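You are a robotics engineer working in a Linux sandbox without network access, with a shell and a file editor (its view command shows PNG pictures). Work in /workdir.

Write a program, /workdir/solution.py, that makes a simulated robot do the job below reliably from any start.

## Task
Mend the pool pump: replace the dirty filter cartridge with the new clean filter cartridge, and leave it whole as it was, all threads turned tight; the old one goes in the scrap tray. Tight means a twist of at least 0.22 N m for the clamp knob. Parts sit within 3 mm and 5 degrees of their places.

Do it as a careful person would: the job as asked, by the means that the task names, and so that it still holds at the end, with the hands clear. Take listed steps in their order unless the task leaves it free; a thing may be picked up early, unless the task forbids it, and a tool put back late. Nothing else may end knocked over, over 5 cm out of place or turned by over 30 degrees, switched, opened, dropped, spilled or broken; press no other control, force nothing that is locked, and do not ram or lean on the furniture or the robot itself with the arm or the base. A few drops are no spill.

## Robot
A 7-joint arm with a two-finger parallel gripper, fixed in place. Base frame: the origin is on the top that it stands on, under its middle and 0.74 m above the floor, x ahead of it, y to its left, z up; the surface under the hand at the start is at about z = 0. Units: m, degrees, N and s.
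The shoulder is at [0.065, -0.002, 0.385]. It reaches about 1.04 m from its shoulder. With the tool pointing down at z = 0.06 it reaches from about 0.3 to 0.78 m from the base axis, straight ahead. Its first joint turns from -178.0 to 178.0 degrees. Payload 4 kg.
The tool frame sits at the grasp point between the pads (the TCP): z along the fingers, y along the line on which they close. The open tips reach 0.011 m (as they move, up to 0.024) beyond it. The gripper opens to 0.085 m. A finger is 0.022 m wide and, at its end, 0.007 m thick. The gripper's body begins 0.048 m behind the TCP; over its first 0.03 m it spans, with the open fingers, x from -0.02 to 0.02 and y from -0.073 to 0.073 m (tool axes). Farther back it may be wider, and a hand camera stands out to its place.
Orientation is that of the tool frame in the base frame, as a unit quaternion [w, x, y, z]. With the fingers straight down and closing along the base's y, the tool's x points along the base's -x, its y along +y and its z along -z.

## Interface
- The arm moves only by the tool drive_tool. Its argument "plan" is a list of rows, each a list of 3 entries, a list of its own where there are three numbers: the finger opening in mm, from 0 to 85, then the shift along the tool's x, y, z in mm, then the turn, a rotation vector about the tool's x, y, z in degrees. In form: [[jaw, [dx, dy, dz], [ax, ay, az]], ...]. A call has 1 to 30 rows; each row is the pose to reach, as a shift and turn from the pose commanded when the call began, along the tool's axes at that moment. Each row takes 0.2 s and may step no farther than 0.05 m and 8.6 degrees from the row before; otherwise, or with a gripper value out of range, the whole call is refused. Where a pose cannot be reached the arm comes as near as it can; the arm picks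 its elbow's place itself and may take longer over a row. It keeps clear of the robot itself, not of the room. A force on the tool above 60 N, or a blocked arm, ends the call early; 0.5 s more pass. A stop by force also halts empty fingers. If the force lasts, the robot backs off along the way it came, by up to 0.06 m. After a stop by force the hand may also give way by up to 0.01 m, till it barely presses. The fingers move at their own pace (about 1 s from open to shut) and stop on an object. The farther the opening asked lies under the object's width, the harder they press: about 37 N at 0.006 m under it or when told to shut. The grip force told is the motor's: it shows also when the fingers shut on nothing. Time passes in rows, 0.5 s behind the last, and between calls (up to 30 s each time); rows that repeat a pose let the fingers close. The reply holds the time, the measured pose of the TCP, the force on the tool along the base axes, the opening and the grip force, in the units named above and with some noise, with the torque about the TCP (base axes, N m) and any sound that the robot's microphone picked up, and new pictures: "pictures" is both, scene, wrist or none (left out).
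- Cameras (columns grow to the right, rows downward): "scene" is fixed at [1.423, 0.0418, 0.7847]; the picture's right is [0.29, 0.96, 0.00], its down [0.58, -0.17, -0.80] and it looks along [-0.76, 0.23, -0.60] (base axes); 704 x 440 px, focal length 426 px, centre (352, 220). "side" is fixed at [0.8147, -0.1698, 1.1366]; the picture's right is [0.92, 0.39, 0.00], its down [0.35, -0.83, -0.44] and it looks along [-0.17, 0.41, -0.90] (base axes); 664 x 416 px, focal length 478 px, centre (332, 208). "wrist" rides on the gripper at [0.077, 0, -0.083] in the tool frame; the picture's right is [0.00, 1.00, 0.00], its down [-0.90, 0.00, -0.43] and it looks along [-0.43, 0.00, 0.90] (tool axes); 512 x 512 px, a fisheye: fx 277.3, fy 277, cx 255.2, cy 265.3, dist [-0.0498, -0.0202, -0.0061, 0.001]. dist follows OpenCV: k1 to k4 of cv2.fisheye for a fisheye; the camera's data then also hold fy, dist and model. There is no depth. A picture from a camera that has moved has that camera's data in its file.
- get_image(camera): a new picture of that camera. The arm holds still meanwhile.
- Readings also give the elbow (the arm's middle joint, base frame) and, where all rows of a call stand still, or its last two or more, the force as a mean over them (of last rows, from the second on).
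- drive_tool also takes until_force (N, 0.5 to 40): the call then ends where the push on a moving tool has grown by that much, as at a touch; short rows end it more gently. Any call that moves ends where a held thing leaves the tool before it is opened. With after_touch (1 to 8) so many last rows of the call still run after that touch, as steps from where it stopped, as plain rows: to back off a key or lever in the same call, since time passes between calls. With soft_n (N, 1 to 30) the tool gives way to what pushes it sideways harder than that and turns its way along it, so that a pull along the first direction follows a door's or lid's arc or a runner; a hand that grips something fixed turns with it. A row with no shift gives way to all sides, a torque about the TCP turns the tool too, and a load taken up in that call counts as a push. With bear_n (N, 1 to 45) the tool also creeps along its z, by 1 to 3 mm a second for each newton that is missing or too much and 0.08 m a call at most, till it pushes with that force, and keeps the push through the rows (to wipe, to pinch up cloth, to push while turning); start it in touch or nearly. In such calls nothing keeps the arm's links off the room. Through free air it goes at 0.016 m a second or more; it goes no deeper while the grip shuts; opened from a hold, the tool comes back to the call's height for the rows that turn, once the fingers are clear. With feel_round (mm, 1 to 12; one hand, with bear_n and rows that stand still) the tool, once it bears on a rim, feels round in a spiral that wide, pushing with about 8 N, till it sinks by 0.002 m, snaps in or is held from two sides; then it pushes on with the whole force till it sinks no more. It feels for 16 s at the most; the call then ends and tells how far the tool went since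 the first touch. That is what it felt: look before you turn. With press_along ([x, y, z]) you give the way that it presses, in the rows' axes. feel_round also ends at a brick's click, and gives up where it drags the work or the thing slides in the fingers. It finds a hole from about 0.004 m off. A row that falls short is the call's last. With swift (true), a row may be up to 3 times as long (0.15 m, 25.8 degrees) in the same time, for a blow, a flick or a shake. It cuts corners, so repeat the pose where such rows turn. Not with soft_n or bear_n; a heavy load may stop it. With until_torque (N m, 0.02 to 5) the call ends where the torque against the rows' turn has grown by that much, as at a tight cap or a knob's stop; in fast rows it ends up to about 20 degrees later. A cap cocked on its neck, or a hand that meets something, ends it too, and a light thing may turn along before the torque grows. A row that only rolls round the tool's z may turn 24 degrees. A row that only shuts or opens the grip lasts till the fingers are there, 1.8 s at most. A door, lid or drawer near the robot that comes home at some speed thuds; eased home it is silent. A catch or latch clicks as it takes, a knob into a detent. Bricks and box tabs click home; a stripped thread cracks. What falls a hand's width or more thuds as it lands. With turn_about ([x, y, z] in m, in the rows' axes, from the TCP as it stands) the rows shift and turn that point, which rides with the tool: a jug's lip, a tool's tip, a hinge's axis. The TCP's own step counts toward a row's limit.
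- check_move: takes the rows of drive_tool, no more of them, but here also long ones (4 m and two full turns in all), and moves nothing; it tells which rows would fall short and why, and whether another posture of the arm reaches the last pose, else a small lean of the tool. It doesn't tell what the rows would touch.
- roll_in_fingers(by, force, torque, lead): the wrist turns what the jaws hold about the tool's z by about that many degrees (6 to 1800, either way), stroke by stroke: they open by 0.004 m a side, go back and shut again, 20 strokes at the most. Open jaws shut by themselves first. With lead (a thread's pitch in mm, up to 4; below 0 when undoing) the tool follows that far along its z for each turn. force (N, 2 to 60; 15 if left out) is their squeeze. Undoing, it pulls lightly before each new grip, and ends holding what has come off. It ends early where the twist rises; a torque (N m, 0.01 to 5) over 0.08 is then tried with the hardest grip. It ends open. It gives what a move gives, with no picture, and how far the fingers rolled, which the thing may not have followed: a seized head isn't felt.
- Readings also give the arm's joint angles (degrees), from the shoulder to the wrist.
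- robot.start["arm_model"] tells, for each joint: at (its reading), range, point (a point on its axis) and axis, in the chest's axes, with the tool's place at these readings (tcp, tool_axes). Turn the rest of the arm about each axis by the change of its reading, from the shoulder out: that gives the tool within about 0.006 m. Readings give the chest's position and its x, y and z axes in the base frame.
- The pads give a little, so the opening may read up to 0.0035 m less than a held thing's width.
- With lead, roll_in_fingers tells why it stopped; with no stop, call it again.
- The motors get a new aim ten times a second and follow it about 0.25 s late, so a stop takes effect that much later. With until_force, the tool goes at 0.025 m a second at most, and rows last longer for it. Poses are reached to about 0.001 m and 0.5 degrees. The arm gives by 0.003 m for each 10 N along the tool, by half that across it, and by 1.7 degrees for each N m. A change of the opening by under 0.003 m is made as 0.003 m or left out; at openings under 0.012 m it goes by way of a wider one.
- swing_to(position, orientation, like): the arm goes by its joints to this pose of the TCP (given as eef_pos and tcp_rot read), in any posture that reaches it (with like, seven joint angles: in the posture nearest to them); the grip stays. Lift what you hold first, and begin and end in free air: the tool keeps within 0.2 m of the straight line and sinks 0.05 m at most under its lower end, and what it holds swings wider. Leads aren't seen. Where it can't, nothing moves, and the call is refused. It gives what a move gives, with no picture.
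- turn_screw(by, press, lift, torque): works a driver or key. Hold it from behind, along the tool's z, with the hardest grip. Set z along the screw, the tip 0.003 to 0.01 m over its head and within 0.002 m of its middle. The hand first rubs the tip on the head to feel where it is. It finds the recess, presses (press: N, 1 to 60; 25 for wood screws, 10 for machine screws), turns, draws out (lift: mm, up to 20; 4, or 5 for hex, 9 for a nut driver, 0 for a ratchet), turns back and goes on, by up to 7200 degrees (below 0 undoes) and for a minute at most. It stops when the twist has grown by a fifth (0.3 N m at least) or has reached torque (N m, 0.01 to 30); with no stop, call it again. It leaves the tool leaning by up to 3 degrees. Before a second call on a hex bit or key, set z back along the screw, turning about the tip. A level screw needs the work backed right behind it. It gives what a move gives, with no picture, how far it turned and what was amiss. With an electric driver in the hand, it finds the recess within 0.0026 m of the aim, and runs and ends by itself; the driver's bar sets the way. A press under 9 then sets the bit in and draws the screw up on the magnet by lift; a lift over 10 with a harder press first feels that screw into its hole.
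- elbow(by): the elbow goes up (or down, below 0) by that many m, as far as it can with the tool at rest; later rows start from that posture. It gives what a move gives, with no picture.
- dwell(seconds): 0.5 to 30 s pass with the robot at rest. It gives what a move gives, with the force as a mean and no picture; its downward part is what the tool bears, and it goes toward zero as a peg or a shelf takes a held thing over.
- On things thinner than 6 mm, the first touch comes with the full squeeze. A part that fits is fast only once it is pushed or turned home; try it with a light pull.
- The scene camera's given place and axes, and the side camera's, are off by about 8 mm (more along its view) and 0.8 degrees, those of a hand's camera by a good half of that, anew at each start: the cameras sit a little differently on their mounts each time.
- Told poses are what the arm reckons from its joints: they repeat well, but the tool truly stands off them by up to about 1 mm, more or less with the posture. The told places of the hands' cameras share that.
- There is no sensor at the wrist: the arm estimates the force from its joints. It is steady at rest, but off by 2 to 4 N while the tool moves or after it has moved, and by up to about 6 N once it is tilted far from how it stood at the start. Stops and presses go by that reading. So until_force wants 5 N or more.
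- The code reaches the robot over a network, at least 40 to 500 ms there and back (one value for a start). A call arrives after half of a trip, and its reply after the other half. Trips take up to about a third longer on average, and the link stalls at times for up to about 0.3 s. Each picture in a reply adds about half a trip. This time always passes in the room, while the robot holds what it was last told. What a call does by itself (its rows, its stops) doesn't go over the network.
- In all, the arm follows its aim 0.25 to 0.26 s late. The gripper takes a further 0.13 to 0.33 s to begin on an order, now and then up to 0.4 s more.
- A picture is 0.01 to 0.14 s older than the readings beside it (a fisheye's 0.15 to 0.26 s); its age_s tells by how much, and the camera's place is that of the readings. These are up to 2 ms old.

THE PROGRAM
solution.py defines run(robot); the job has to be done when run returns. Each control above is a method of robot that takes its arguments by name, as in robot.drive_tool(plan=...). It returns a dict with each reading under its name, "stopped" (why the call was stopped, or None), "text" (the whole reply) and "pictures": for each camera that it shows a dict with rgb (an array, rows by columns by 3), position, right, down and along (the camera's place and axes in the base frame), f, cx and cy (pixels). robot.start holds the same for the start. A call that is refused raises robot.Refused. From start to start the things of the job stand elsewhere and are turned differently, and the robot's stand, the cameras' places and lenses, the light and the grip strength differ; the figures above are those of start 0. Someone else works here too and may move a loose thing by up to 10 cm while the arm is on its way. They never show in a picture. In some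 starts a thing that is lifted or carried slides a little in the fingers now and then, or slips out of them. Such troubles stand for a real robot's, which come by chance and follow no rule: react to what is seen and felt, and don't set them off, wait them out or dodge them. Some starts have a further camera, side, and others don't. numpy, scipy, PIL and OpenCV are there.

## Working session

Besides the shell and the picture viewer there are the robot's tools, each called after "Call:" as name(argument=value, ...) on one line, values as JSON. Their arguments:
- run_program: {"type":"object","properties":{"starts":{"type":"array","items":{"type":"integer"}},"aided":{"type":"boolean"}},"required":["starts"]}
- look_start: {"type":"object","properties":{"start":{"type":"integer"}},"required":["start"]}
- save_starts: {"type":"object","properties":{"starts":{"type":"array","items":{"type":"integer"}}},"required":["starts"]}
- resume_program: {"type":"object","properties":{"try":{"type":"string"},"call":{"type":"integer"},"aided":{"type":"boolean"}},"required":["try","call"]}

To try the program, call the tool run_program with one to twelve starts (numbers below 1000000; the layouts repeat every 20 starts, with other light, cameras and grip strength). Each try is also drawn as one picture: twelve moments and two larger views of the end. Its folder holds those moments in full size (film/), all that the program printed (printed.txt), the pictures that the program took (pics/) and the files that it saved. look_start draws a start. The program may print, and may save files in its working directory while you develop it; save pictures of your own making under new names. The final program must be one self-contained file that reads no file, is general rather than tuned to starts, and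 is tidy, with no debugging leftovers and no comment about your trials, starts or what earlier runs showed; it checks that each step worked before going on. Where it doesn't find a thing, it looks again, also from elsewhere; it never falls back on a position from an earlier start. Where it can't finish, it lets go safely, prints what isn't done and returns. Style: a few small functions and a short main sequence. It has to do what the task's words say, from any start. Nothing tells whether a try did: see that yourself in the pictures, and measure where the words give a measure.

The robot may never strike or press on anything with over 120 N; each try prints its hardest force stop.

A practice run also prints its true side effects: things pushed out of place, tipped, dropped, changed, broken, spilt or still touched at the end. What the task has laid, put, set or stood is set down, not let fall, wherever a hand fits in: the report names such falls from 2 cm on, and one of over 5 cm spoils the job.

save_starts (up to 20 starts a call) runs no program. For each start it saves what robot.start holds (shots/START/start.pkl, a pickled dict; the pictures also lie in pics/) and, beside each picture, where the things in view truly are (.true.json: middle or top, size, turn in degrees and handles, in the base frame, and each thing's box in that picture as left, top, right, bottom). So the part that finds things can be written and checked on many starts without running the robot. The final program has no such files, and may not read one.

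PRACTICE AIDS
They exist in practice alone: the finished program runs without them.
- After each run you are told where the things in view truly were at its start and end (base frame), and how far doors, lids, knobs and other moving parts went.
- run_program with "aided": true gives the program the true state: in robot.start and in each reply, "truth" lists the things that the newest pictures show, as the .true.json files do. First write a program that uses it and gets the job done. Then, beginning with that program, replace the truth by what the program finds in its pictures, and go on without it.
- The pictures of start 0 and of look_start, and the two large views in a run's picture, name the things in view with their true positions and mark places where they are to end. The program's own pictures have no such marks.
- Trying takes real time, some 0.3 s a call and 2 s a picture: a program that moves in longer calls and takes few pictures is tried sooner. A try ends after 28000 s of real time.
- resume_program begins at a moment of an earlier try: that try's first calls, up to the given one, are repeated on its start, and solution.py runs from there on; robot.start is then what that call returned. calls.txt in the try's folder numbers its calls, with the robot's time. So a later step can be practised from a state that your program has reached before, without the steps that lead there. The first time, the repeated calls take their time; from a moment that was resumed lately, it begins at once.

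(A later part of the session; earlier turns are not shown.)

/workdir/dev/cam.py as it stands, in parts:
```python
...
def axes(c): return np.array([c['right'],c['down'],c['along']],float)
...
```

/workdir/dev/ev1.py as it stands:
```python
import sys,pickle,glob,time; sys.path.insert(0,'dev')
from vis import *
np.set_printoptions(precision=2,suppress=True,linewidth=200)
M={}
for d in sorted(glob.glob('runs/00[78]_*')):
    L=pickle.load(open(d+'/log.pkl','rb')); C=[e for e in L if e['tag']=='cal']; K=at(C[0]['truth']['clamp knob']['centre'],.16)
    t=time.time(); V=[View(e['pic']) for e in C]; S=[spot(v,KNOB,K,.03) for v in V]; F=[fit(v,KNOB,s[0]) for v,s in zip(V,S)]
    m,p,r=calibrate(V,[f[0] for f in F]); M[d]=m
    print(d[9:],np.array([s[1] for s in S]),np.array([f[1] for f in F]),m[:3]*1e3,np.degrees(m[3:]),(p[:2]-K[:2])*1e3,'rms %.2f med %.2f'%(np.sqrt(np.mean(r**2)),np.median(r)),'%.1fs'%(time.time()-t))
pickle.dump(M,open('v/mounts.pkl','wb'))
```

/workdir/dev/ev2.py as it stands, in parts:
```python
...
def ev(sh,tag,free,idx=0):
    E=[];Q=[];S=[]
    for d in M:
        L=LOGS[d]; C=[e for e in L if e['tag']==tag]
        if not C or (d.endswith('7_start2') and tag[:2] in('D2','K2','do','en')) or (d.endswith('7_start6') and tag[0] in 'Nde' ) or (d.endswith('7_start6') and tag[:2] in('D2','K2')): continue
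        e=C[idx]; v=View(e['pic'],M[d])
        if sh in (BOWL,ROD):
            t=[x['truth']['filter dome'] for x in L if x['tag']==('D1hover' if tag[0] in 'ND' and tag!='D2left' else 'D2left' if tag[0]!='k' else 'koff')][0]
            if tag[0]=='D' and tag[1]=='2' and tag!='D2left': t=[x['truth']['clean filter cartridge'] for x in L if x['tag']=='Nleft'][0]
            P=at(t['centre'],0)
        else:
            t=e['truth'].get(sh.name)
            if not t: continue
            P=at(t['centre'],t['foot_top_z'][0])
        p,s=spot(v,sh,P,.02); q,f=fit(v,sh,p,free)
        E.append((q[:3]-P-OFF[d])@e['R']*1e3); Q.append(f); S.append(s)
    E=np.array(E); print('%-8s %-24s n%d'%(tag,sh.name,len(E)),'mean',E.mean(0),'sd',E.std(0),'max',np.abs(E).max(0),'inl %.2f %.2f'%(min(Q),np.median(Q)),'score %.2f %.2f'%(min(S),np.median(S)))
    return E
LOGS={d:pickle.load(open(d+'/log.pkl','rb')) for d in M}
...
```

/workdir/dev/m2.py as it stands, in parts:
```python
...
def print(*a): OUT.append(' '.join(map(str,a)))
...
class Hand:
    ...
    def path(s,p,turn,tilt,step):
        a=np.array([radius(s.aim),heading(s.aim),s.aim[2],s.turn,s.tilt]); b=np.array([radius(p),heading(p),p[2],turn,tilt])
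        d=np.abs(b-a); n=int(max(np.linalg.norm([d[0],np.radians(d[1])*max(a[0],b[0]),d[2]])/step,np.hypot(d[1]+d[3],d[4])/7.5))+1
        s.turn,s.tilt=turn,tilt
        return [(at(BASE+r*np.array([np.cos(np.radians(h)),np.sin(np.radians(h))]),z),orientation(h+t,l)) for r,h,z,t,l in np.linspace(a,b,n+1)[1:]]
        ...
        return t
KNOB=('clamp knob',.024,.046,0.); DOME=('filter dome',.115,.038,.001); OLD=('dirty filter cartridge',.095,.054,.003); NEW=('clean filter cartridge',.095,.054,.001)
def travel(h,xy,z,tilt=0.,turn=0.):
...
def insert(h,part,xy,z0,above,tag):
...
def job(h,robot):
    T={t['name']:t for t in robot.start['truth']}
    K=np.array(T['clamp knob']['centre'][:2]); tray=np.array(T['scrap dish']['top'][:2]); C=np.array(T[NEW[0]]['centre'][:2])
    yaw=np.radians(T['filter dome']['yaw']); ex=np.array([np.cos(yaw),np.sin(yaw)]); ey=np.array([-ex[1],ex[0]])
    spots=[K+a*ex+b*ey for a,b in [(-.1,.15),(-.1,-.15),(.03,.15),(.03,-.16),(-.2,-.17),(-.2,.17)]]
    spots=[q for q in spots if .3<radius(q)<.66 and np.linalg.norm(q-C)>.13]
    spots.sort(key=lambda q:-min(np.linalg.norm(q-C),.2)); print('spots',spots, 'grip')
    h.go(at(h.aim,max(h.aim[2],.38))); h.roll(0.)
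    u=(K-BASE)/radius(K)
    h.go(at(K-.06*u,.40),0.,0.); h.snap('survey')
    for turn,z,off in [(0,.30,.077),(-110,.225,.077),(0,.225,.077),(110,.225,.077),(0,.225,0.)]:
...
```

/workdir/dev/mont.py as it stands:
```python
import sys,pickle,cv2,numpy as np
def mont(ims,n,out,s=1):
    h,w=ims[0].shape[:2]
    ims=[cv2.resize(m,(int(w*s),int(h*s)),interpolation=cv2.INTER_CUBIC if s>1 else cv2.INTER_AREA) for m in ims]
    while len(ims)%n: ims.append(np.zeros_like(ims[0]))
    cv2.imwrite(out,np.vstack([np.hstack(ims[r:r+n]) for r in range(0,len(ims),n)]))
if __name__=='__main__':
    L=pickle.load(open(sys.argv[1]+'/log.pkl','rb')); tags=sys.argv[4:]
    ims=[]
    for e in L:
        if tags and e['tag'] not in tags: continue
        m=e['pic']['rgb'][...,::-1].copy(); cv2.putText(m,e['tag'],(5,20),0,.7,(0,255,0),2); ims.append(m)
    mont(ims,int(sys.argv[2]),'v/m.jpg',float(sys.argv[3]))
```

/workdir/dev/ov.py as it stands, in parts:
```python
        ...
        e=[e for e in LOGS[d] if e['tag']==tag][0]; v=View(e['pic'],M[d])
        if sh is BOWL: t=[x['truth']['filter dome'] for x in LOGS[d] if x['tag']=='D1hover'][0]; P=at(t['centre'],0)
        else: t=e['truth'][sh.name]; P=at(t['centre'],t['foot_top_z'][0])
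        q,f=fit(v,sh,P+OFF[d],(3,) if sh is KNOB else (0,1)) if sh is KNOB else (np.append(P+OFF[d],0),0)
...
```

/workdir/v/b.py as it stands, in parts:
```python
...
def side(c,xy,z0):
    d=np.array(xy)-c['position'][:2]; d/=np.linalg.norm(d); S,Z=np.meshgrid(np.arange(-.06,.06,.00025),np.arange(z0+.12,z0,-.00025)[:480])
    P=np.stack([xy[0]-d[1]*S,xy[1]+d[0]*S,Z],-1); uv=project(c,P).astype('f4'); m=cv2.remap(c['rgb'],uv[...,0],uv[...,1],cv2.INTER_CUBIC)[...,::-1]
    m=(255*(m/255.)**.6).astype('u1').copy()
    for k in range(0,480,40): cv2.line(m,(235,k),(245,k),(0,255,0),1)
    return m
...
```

View /workdir/v/m.jpg

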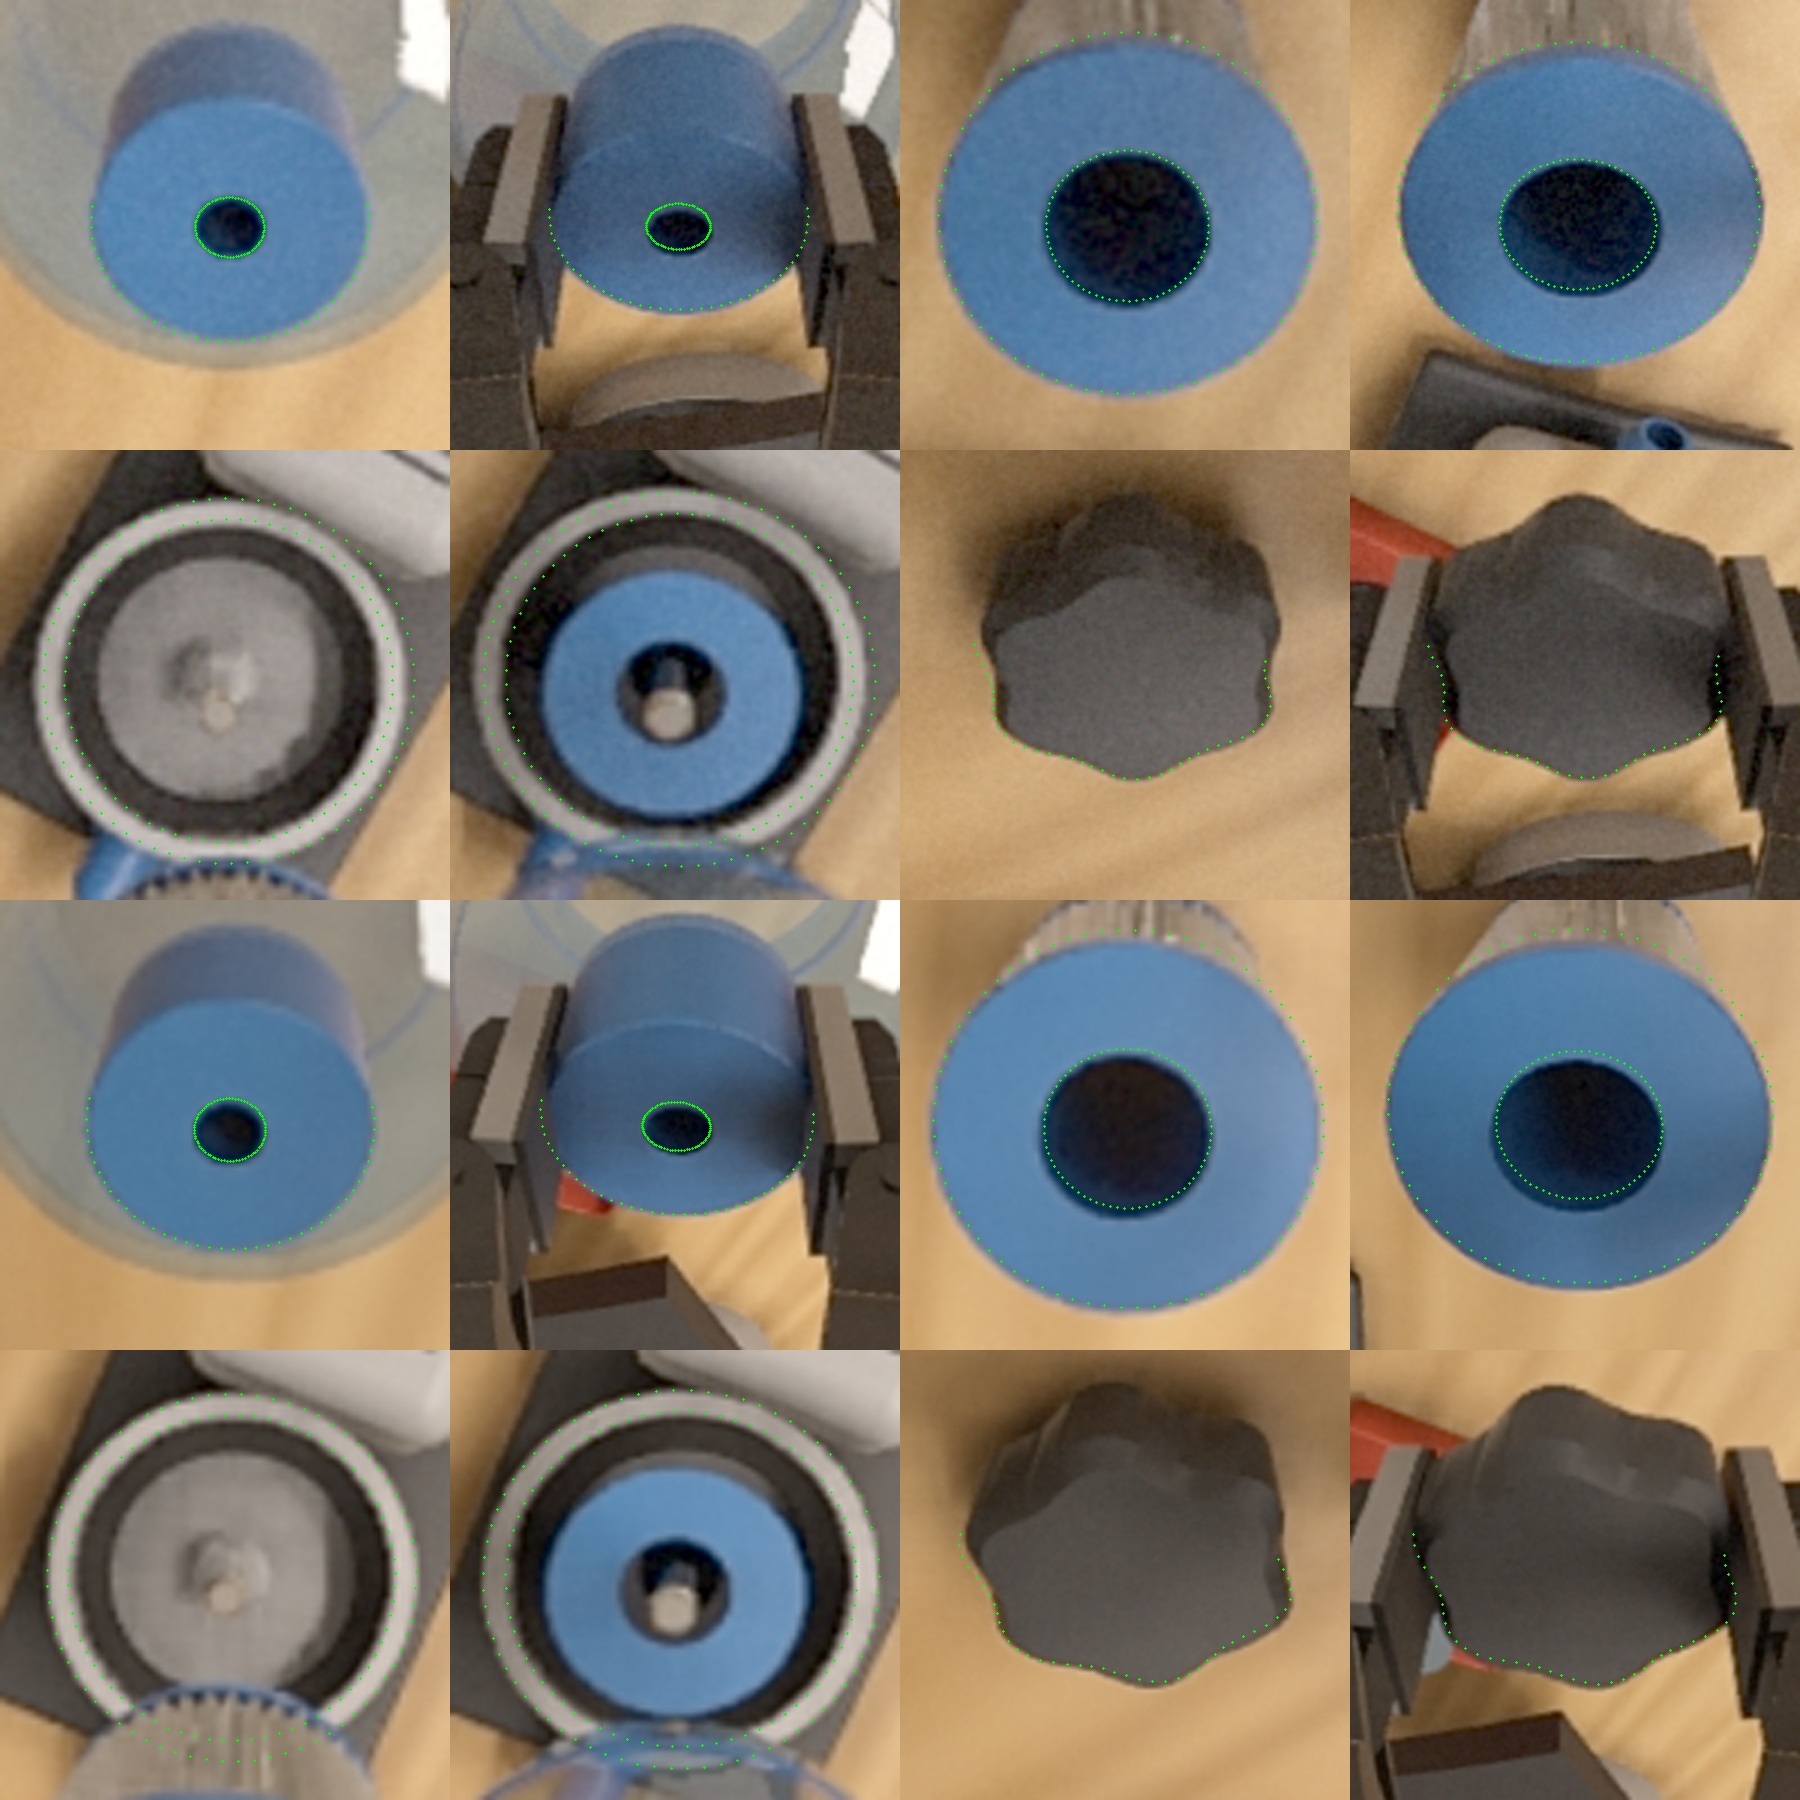

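```bash
cd /workdir && cp dev/vis.py dev/vis0.py && cat > dev/vis.py <<'E'
import cv2, numpy as np
from dataclasses import dataclass, replace
from scipy.optimize import least_squares
from scipy.spatial.transform import Rotation as Rot
UP=np.array([0,0,1.])
def at(xy,z): return np.array([xy[0],xy[1],z])
def ramp(x,a,b): return np.clip((x-a)/(b-a),0,1)
FAR,NEAR,ALL=1,-1,0
@dataclass(frozen=True)
class Shape:
    name:str; bands:tuple; rims:tuple=(); lobes:float=0.; height:float=0.; width:float=0.
KNOB=Shape('clamp knob',
   (('dark',.02,0,.018,1),('dark',.02,.029,.036,-1)),
   ((.0222,.0222,FAR),),.0016,.024,.045)
DOME=Shape('filter dome',
   (('blue',.115,.008,.017,1),('blue',.115,.022,.03,-1)),
   ((.115,.019,FAR),(.115,.0047,ALL),(.09,.019,NEAR)),0,.115,.037)
NEW=Shape('clean filter cartridge',
   (('blue',.095,.015,.025,1),('blue',.095,.031,.038,-1)),
   ((.095,.027,FAR),(.092,.027,NEAR),(.095,.012,ALL)),0,.095,.054)
OLD=Shape('dirty filter cartridge',
   (('cool',.095,.015,.025,1),('cool',.095,.031,.038,-1)),NEW.rims,0,.095,.054)
BOWL=Shape('bowl',(('pale',.06,.045,.051,1),('pale',.06,.036,.043,-1)),((.06,.045,ALL),(.06,.051,FAR)))
ROD=Shape('rod',(('blue',.16,.01,.017,1),('blue',.16,.022,.03,-1)),((.171,.004,FAR),(.16,.019,FAR)))
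TRAY=Shape('scrap dish',(('red',.02,0,.07,1),('red',.02,.11,.13,-1)))
class View:
    def __init__(s,pic,mount=np.zeros(6)):
        s.pic=pic; s.place(mount)
        rgb=cv2.GaussianBlur(pic['rgb'].astype('f4'),(0,0),.7); r,g,b=np.moveaxis(rgb,2,0)
        light=(r+g+b)/3; blue=(b-r)/(b+r+10); red=(r-g)/(r+g+10)
        wood=ramp(blue,-.17,-.25)*ramp(red,.27,.22)
        level=np.median(light[wood>.5]) if wood.max()>.5 else 128
        grey=ramp(blue,-.22,-.14)*ramp(blue,.25,.15)
        s.tone={'rgb':rgb/level,'blue':ramp(blue,.17,.3),'cool':ramp(blue,-.06,.02),'red':ramp(red,.28,.36),'wood':wood,'dark':grey*ramp(light/level,.62,.48)*(light>6),'pale':grey*ramp(light/level,.55,.75)}
    def place(s,mount):
        told=np.array([s.pic[k] for k in ('right','down','along')],float)
        s.eye=s.pic['position']+mount[:3]@told; s.axes=Rot.from_rotvec(mount[3:]).as_matrix()@told
        return s
    def bend(s,t):
        return t*np.polyval([*s.pic['dist'][::-1],1],t*t) if 'dist' in s.pic else np.tan(np.minimum(t,1.5))
    def pixel(s,P):
        c=s.pic; q=(P-s.eye)@s.axes.T; r=np.hypot(q[...,0],q[...,1])+1e-9
        k=s.bend(np.minimum(np.arctan2(r,q[...,2]),1.4))/r
        return np.stack([c['cx']+c['f']*k*q[...,0],c['cy']+c.get('fy',c['f'])*k*q[...,1]],-1)
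    def sample(s,tone,P):
        uv=s.pixel(P).astype('f4'); return cv2.remap(s.tone[tone].astype('f4'),uv[...,0],uv[...,1],cv2.INTER_LINEAR)
    def rays(s,P):
        return (P-s.eye)@s.axes.T
    def onto(s,rays,z):
        d=rays@s.axes; return s.eye+d*((z-s.eye[2])/d[:,2])[:,None]
def grid(centre,span,res):
    k=np.arange(-int(span/res),int(span/res)+1)*res
    return np.stack(np.meshgrid(centre[0]+k,centre[1]+k,indexing='ij'),-1)
def match(view,shape,base,G):
    res=G[1,0,0]-G[0,0,0]; total=0
    for tone,z,r0,r1,w in shape.bands:
        r=np.linalg.norm(grid((0,0),r1,res),axis=2); K=((r>=r0)&(r<=r1)).astype('f4')
        m=view.sample(tone,np.dstack([G,np.full(G.shape[:2],base+z)]))
        total=total+w*cv2.filter2D(m,-1,K/K.sum(),borderType=cv2.BORDER_REPLICATE)
    return total
def rim_radius(shape,r,angle,phase): return r+shape.lobes*np.cos(6*(angle-phase))
def edges(view,shape,pose,reach):
    found=[]; asked=0; s=np.arange(-reach,reach,.0002)
    a=np.linspace(0,2*np.pi,72,endpoint=False); n=np.stack([np.cos(a),np.sin(a),0*a],1)
    for z,r,side in shape.rims:
        P=pose[:3]+z*UP+n*rim_radius(shape,r,a,pose[3])[:,None]
        keep=side*np.sum(n*(P-view.eye),1)>=0
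        if not keep.any(): found.append((np.zeros((0,3)),z,r)); continue
        line=P[keep,None]+np.maximum(s,-r)[None,:,None]*n[keep,None]
        v=view.sample('rgb',line)
        step=np.linalg.norm(v[:,:-6]-v[:,6:],axis=2); i=cv2.GaussianBlur(step,(7,1),0).argmax(1); k=np.arange(len(i))
        good=(step[k,i]>.06)&(i>0)&(i<step.shape[1]-1); asked+=len(i)
        found.append((view.rays(line[k,i+3][good]),z,r))
    return found,asked
def misfit(view,shape,found,pose):
    out=[]
    for rays,z,r in found:
        d=view.onto(rays,pose[2]+z)-pose[:3]
        out.append(np.hypot(d[:,0],d[:,1])-rim_radius(shape,r,np.arctan2(d[:,1],d[:,0]),pose[3]))
    return np.concatenate(out)*1000
def solve(f,x0): return least_squares(f,x0,loss='cauchy',f_scale=.3,x_scale='jac',max_nfev=40).x
def refine(view,shape,start,free):
    pose=np.array(start,float); free=list(free)
    def moved(x): q=pose.copy(); q[free]=x; return q
    for reach in (.005,.003,.002):
        found,asked=edges(view,shape,pose,reach)
        if sum(len(f[0]) for f in found)<10: return pose,0.
        pose=moved(solve(lambda x: misfit(view,shape,found,moved(x)),pose[free]))
    return pose,np.sum(np.abs(misfit(view,shape,found,pose))<.7)/asked
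def fit(view,shape,foot,free=(0,1)):
    if not shape.lobes: return refine(view,shape,np.append(foot,0),free)
    return max((refine(view,shape,np.append(foot,p),(*free,3)) for p in (0,.35,.7)),key=lambda f:f[1])
def spot(view,shape,near,span,res=.002):
    G=grid(near,span+.04,res); S=match(view,shape,near[2],G)-9*(np.linalg.norm(G-near[:2],axis=2)>span)
    i=np.unravel_index(S.argmax(),S.shape); return at(G[i],near[2]),S[i]
def calibrate(views,poses):
    x=np.concatenate([np.zeros(6),np.mean(poses,0)[:2],[poses[0][3]]]); z=poses[0][2]
    for k in range(3):
        found=[edges(v,KNOB,p,.004 if k==0 else .002)[0] for v,p in zip(views,poses)]
        pose=lambda x: np.array([x[6],x[7],z,x[8]])
        cost=lambda x: np.concatenate([misfit(v.place(x[:6]),KNOB,f,pose(x)) for v,f in zip(views,found)]+[x[:3]/.02,x[3:6]/.02])
        if k==0: x=least_squares(cost,x,x_scale='jac',loss='soft_l1').x
        x=solve(cost,x); poses=[pose(x)]*len(views); r=cost(x)
    return x[:6],poses[0],r
E
python dev/ev1.py
cat > dev/ba.py <<'E'
import sys,pickle,glob; sys.path.insert(0,'dev')
from vis import *
from scipy.sparse import lil_matrix
np.set_printoptions(precision=2,suppress=True,linewidth=220)
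M=pickle.load(open('v/mounts.pkl','rb')); D=[d for d in M if '008' in d]
def rod(e):
    t=e['truth'].get('pool pump')
    if not t: return None
    y=np.radians(t['yaw']); return at(np.array(t['centre'][:2])-.0535*np.array([np.cos(y),np.sin(y)]),0)
SH=[KNOB,DOME,NEW,BOWL,ROD]
# groups: same physical pose over several pictures
groups=[(0,['cal']),(0,['K1left']),(0,['K2hover','K2at']),(1,['D2hover','D2at']),(1,['D1left']),(2,['Nhover','Nat']),(3,['Nlook','Nover']),(3,['D2look']),(4,['D2left']),(4,['D1hover','D1at'])]
obs=[]; G=[]
for di,d in enumerate(D):
    L=pickle.load(open(d+'/log.pkl','rb'))
    for si,tags in groups:
        sh=SH[si]; E=[e for e in L if e['tag'] in tags]
        if not E: continue
        if tags[0]!='cal': E=E[-len(tags):]
        if si>=3: P=rod(E[0])
        else: t=E[0]['truth'].get(sh.name); P=t and at(t['centre'],t['foot_top_z'][0])
        if P is None: continue
        if si<3 and any(sh.name in e['truth'] and np.linalg.norm(np.array(e['truth'][sh.name]['centre'][:2])-P[:2])>.0015 for e in E): continue
        for e in E:
            v=View(e['pic'],M[d]); q,f=fit(v,sh,P); obs.append((di,len(G),si,v,edges(v,sh,q,.002)[0])); v.tone=None
        G.append((P,q,di))
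nd,ng=len(D),len(G)
sp=[np.array([r[:2] for r in s.rims]).ravel() for s in SH]; so=np.cumsum([0]+[len(s) for s in sp])
x0=np.concatenate([np.concatenate(sp),[KNOB.lobes],np.concatenate([M[d] for d in D]),np.zeros(2*nd),np.concatenate([g[1][[0,1,3]] for g in G])]); a=so[-1]+1; b=a+6*nd; c=b+2*nd
def cost(x,S=None):
    out=[]; row=0
    for di,g,si,v,found in obs:
        p=x[so[si]:so[si+1]].reshape(-1,2); sh=replace(SH[si],lobes=x[a-1] if si==0 else 0); u=x[c+3*g:c+3*g+3]
        r=misfit(v.place(x[a+6*di:a+6*di+6]),sh,[(f[0],*q) for f,q in zip(found,p)],np.array([u[0],u[1],G[g][0][2],u[2]])); out.append(r)
        if S is not None: S+= [(len(r),list(range(so[si],so[si+1]))+[a-1]+list(range(a+6*di,a+6*di+6))+list(range(c+3*g,c+3*g+3)))]
    for g,(P,q,di) in enumerate(G):
        out.append((x[c+3*g:c+3*g+2]-P[:2]-x[b+2*di:b+2*di+2])*300)
        if S is not None: S+=[(2,[c+3*g,c+3*g+1,b+2*di,b+2*di+1])]
    fix=[so[1],so[2],so[2]+4,so[1]+2]
    out.append((x[fix]-x0[fix])*1e5)
    if S is not None: S+=[(4,fix)]
    return np.concatenate(out)
S=[]; r=cost(x0,S); J=lil_matrix((len(r),len(x0)),dtype=int); k=0
for n,cols in S: J[k:k+n,cols]=1; k+=n
x=least_squares(cost,x0,jac_sparsity=J,loss='cauchy',f_scale=.3,x_scale='jac',max_nfev=60).x
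for i,s in enumerate(SH): print(s.name,x[so[i]:so[i+1]]*1e3)
print('lobes',x[a-1]*1e3,np.median(np.abs(r)),np.median(np.abs(cost(x))))
for di,d in enumerate(D): m=x[a+6*di:a+6*di+6]-M[d]; print(d,m[:3]*1e3,np.degrees(m[3:]),x[b+2*di:b+2*di+2]*1e3)
E
time python dev/ba.py
```

```text
start0 [0.78 0.73 0.87 0.95 0.98] [1.   0.97 0.97 1.   1.  ] [-1.98 -2.89 -1.6 ] [-0.24 -0.92  0.03] [-0.47 -1.13] rms 0.17 med -0.01 0.2s
start10 [0.8  0.79 0.87 0.95 0.99] [0.74 0.51 0.49 0.56 0.91] [-0.82  1.28  3.98] [-0.31  0.34  0.14] [0.61 0.79] rms 0.20 med 0.01 0.3s
start13 [0.87 0.9  0.9  0.79 0.97] [1.   0.97 0.96 0.65 0.93] [ 2.24 -4.34 -4.22] [ 0.88  0.41 -0.6 ] [-1.89  0.45] rms 0.26 med 0.01 0.2s
start18 [0.8  0.88 0.9  0.92 1.  ] [0.78 0.49 0.53 0.57 1.  ] [-0.2  -1.68  2.75] [ 0.08 -0.22  0.02] [-0.66  0.27] rms 0.24 med 0.00 0.2s
start2 [0.8  0.66 0.85 0.93 1.  ] [0.89 0.43 0.5  0.42 0.7 ] [-3.2   3.62 -3.92] [ 0.18 -0.06 -0.02] [ 1.51 -0.36] rms 0.20 med 0.00 0.2s
start6 [0.72 0.84 0.85 0.63 0.95] [0.42 0.43 0.56 0.46 0.57] [  0.41   5.04 -12.32] [-0.14 -0.06  0.1 ] [-0.04 -2.04] rms 0.21 med 0.01 0.3s
start1 [0.79 0.88 0.89 0.94 0.99] [0.46 0.4  0.47 0.53 0.7 ] [ 1.7  -4.26 -8.54] [ 0.43  0.25 -0.22] [ 0.16 -0.5 ] rms 0.19 med 0.00 0.3s
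start11 [0.88 0.66 0.91 0.91 0.99] [0.47 0.49 0.5  0.47 0.53] [ -2.98  -0.8  -11.23] [-0.09 -0.35  0.56] [ 0.31 -1.52] rms 0.21 med 0.00 0.2s
start12 [0.79 0.82 0.88 0.92 1.  ] [0.96 0.96 0.5  0.99 1.  ] [-2.91 -1.79 -1.72] [ 0.31 -0.03 -0.09] [ 0.22 -0.53] rms 0.23 med 0.00 0.2s
start15 [0.66 0.91 0.88 0.62 0.89] [0.38 0.5  0.49 0.49 0.63] [ 0.18 -1.32 -7.63] [ 0.81  0.63 -0.98] [ 0.41 -0.44] rms 0.25 med -0.00 0.3s
start16 [0.71 0.94 0.96 0.42 0.91] [1.   0.99 1.   0.96 0.91] [-4.76  2.16  2.09] [ 0.04 -1.18  0.64] [1.43 0.02] rms 0.21 med 0.00 0.2s
start17 [0.88 0.8  0.93 0.92 0.96] [0.96 0.97 0.92 0.99 1.  ] [1.36 0.34 1.16] [-0.26  0.24 -0.28] [-0.44  0.68] rms 0.29 med 0.01 0.2s
start19 [0.82 0.79 0.92 0.93 1.  ] [0.93 0.75 0.96 0.67 0.98] [-0.71 -2.74 -4.22] [-0.13 -0.25 -0.4 ] [-0.39 -0.5 ] rms 0.18 med 0.00 0.2s
start3 [0.76 0.75 0.85 0.93 1.  ] [0.99 0.97 0.94 1.   1.  ] [ 5.  -0.9 -1.6] [-0.26  0.25 -0.02] [0.27 0.4 ] rms 0.16 med -0.00 0.2s
start4 [0.75 0.75 0.85 0.97 0.99] [1.   0.33 0.96 0.99 1.  ] [-1.45  3.84  1.76] [-0.66 -0.46  0.62] [-1.28  1.78] rms 0.18 med 0.00 0.2s
start5 [0.69 0.78 0.84 0.95 0.99] [0.51 0.47 0.49 0.56 0.86] [-3.94 -1.34  4.52] [-0.13 -0.04 -0.38] [-0.84  1.28] rms 0.25 med -0.00 0.3s
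start8 [0.74 0.68 0.88 0.94 1.  ] [0.65 0.43 0.36 0.44 0.7 ] [-1.73 -0.02 -6.71] [ 0.86 -0.72  0.01] [-0.86 -1.31] rms 0.26 med 0.01 0.3s
start9 [0.89 0.91 0.94 0.61 0.96] [0.47 0.43 0.51 0.32 0.7 ] [ 1.99 -1.4   4.82] [ 0.83 -0.43  0.13] [-0.02 -0.91] rms 0.19 med 0.01 0.3s
clamp knob [21.85 22.21]
filter dome [115.    18.79 115.08   4.52  86.96  18.68]
clean filter cartridge [95.   26.78 93.78 27.31 95.05 11.84]
bowl [57.89 45.18 59.61 51.6 ]
rod [171.85   3.26 160.22  18.96]
lobes 1.6206068926707677 0.20473517609955177 0.15730713306223026
runs/008_start1 [-0.48 -0.19  0.42] [ 0.01 -0.14 -0.21] [ 0.69 -0.29]
runs/008_start11 [ 0.1  -0.2   0.39] [0.02 0.02 0.07] [-0.61 -1.11]
runs/008_start12 [-0.1  -0.12  0.4 ] [-0.02 -0.03 -0.01] [ 0.27 -0.55]
runs/008_start15 [-0.69 -0.07  0.24] [-0.05 -0.12 -0.39] [-0.18 -0.32]
runs/008_start16 [ 0.59 -0.14  0.44] [-0.02  0.26  0.05] [1.18 0.29]
runs/008_start17 [-0.02 -0.32  0.47] [ 0.05 -0.03  0.05] [-0.25  1.08]
runs/008_start19 [ 0.19 -0.28  0.2 ] [0.07 0.03 0.14] [-0.9  -0.62]
runs/008_start3 [-0.08 -0.36  0.67] [ 0.03 -0.01 -0.04] [0.2  0.47]
runs/008_start4 [-0.07 -0.11  0.07] [ 0.07 -0.   -0.08] [-1.18  1.34]
runs/008_start5 [ 0.32 -0.15 -0.42] [0.14 0.06 0.22] [-0.9   0.97]
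runs/008_start8 [ 0.27 -0.02  1.05] [-0.13  0.05  0.04] [-0.51 -0.92]
runs/008_start9 [ 0.02 -0.2   0.56] [-0.02 -0.01  0.06] [-0.29 -1.29]
real	0m18.368s
user	0m24.193s
sys	0m0.396s
```

```bash
cd /workdir && python - <<'E'
import sys; sys.path.insert(0,'dev')
from ev2 import *
from mont import mont
ims=[]
for d in [d for d in M if '008' in d]:
    for tag in ('K2look','D2left','D2touch'):
        e=[e for e in LOGS[d] if e['tag']==tag][0]; v=View(e['pic'],M[d]); t=e['truth']['filter dome']
        c=v.pixel(at(t['centre'],.165)).astype(int); h=32
        ims.append(e['pic']['rgb'][c[1]-h:c[1]+h,c[0]-h:c[0]+h,::-1])
mont(ims,9,'v/m.jpg',3)
E
```

```text
Traceback (most recent call last):
  File "<stdin>", line 7, in <module>
IndexError: list index out of range
```

View /workdir/v/m.jpg

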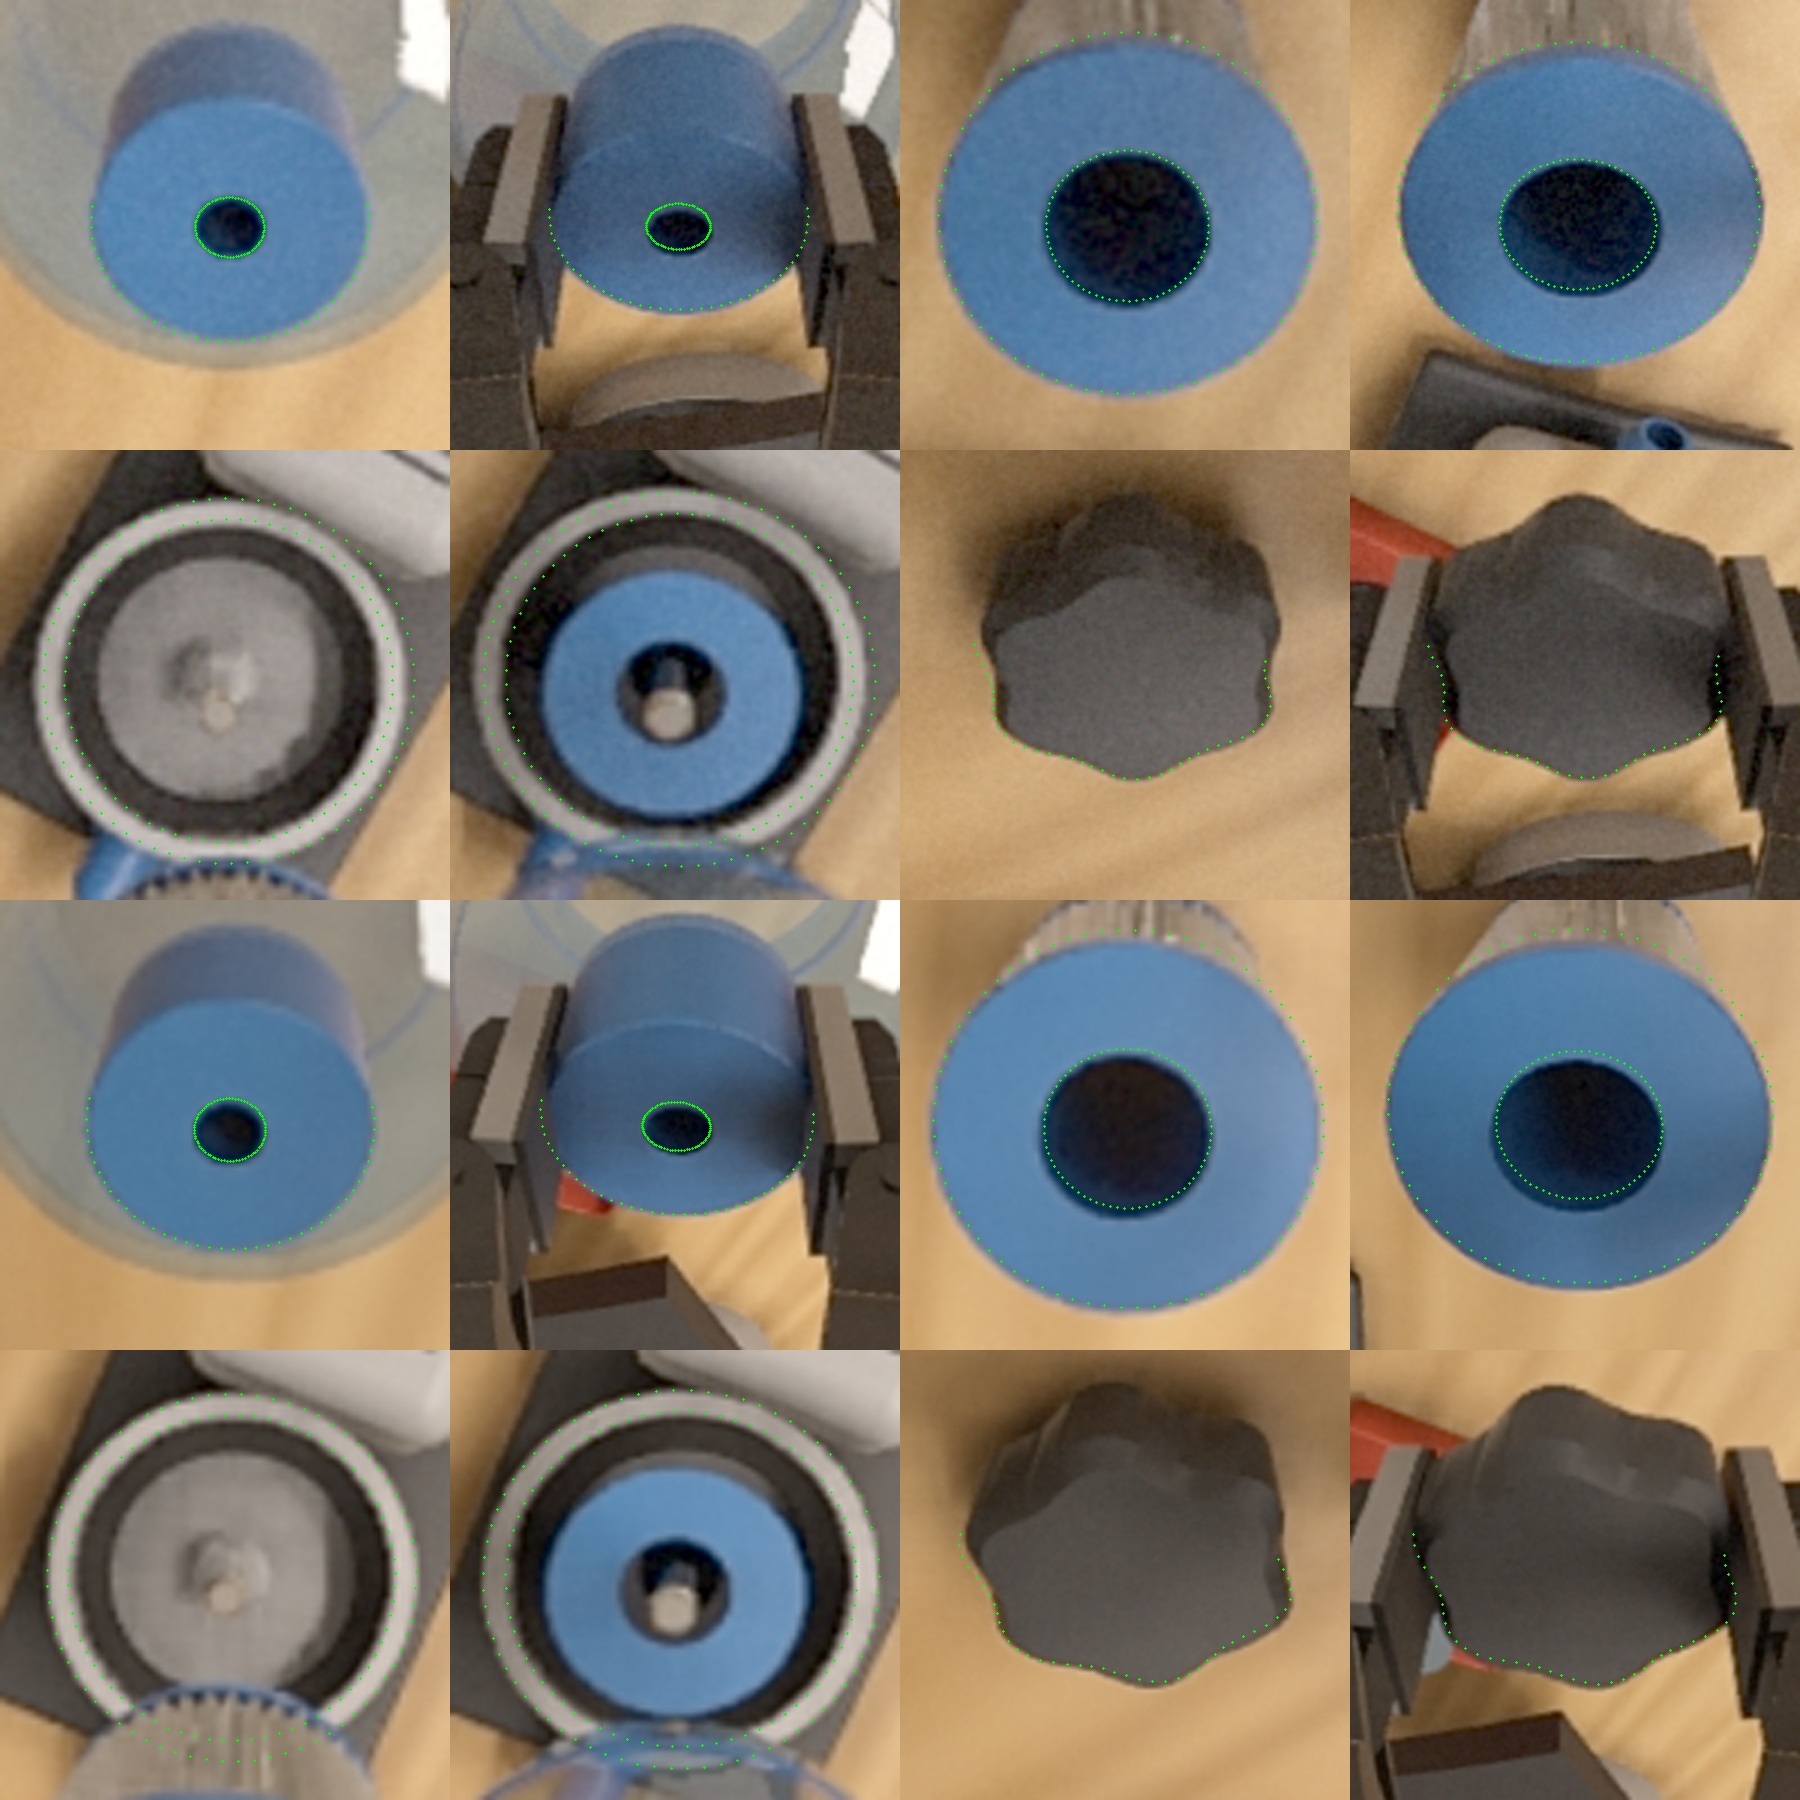

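```bash
cd /workdir && python - <<'E'
import sys; sys.path.insert(0,'dev')
from ev2 import *
from mont import mont
ims=[]
for d in [d for d in M if '008' in d]:
    for tag in ('K2look','D2left','D2touch'):
      for e in [e for e in LOGS[d] if e['tag']==tag][:1]:
        v=View(e['pic'],M[d]); t=e['truth']['filter dome']
        c=v.pixel(at(t['centre'],.165)).astype(int); h=32
        ims.append(e['pic']['rgb'][c[1]-h:c[1]+h,c[0]-h:c[0]+h,::-1])
mont(ims,9,'v/m.jpg',2.5)
E
```

```text
(no output)
```

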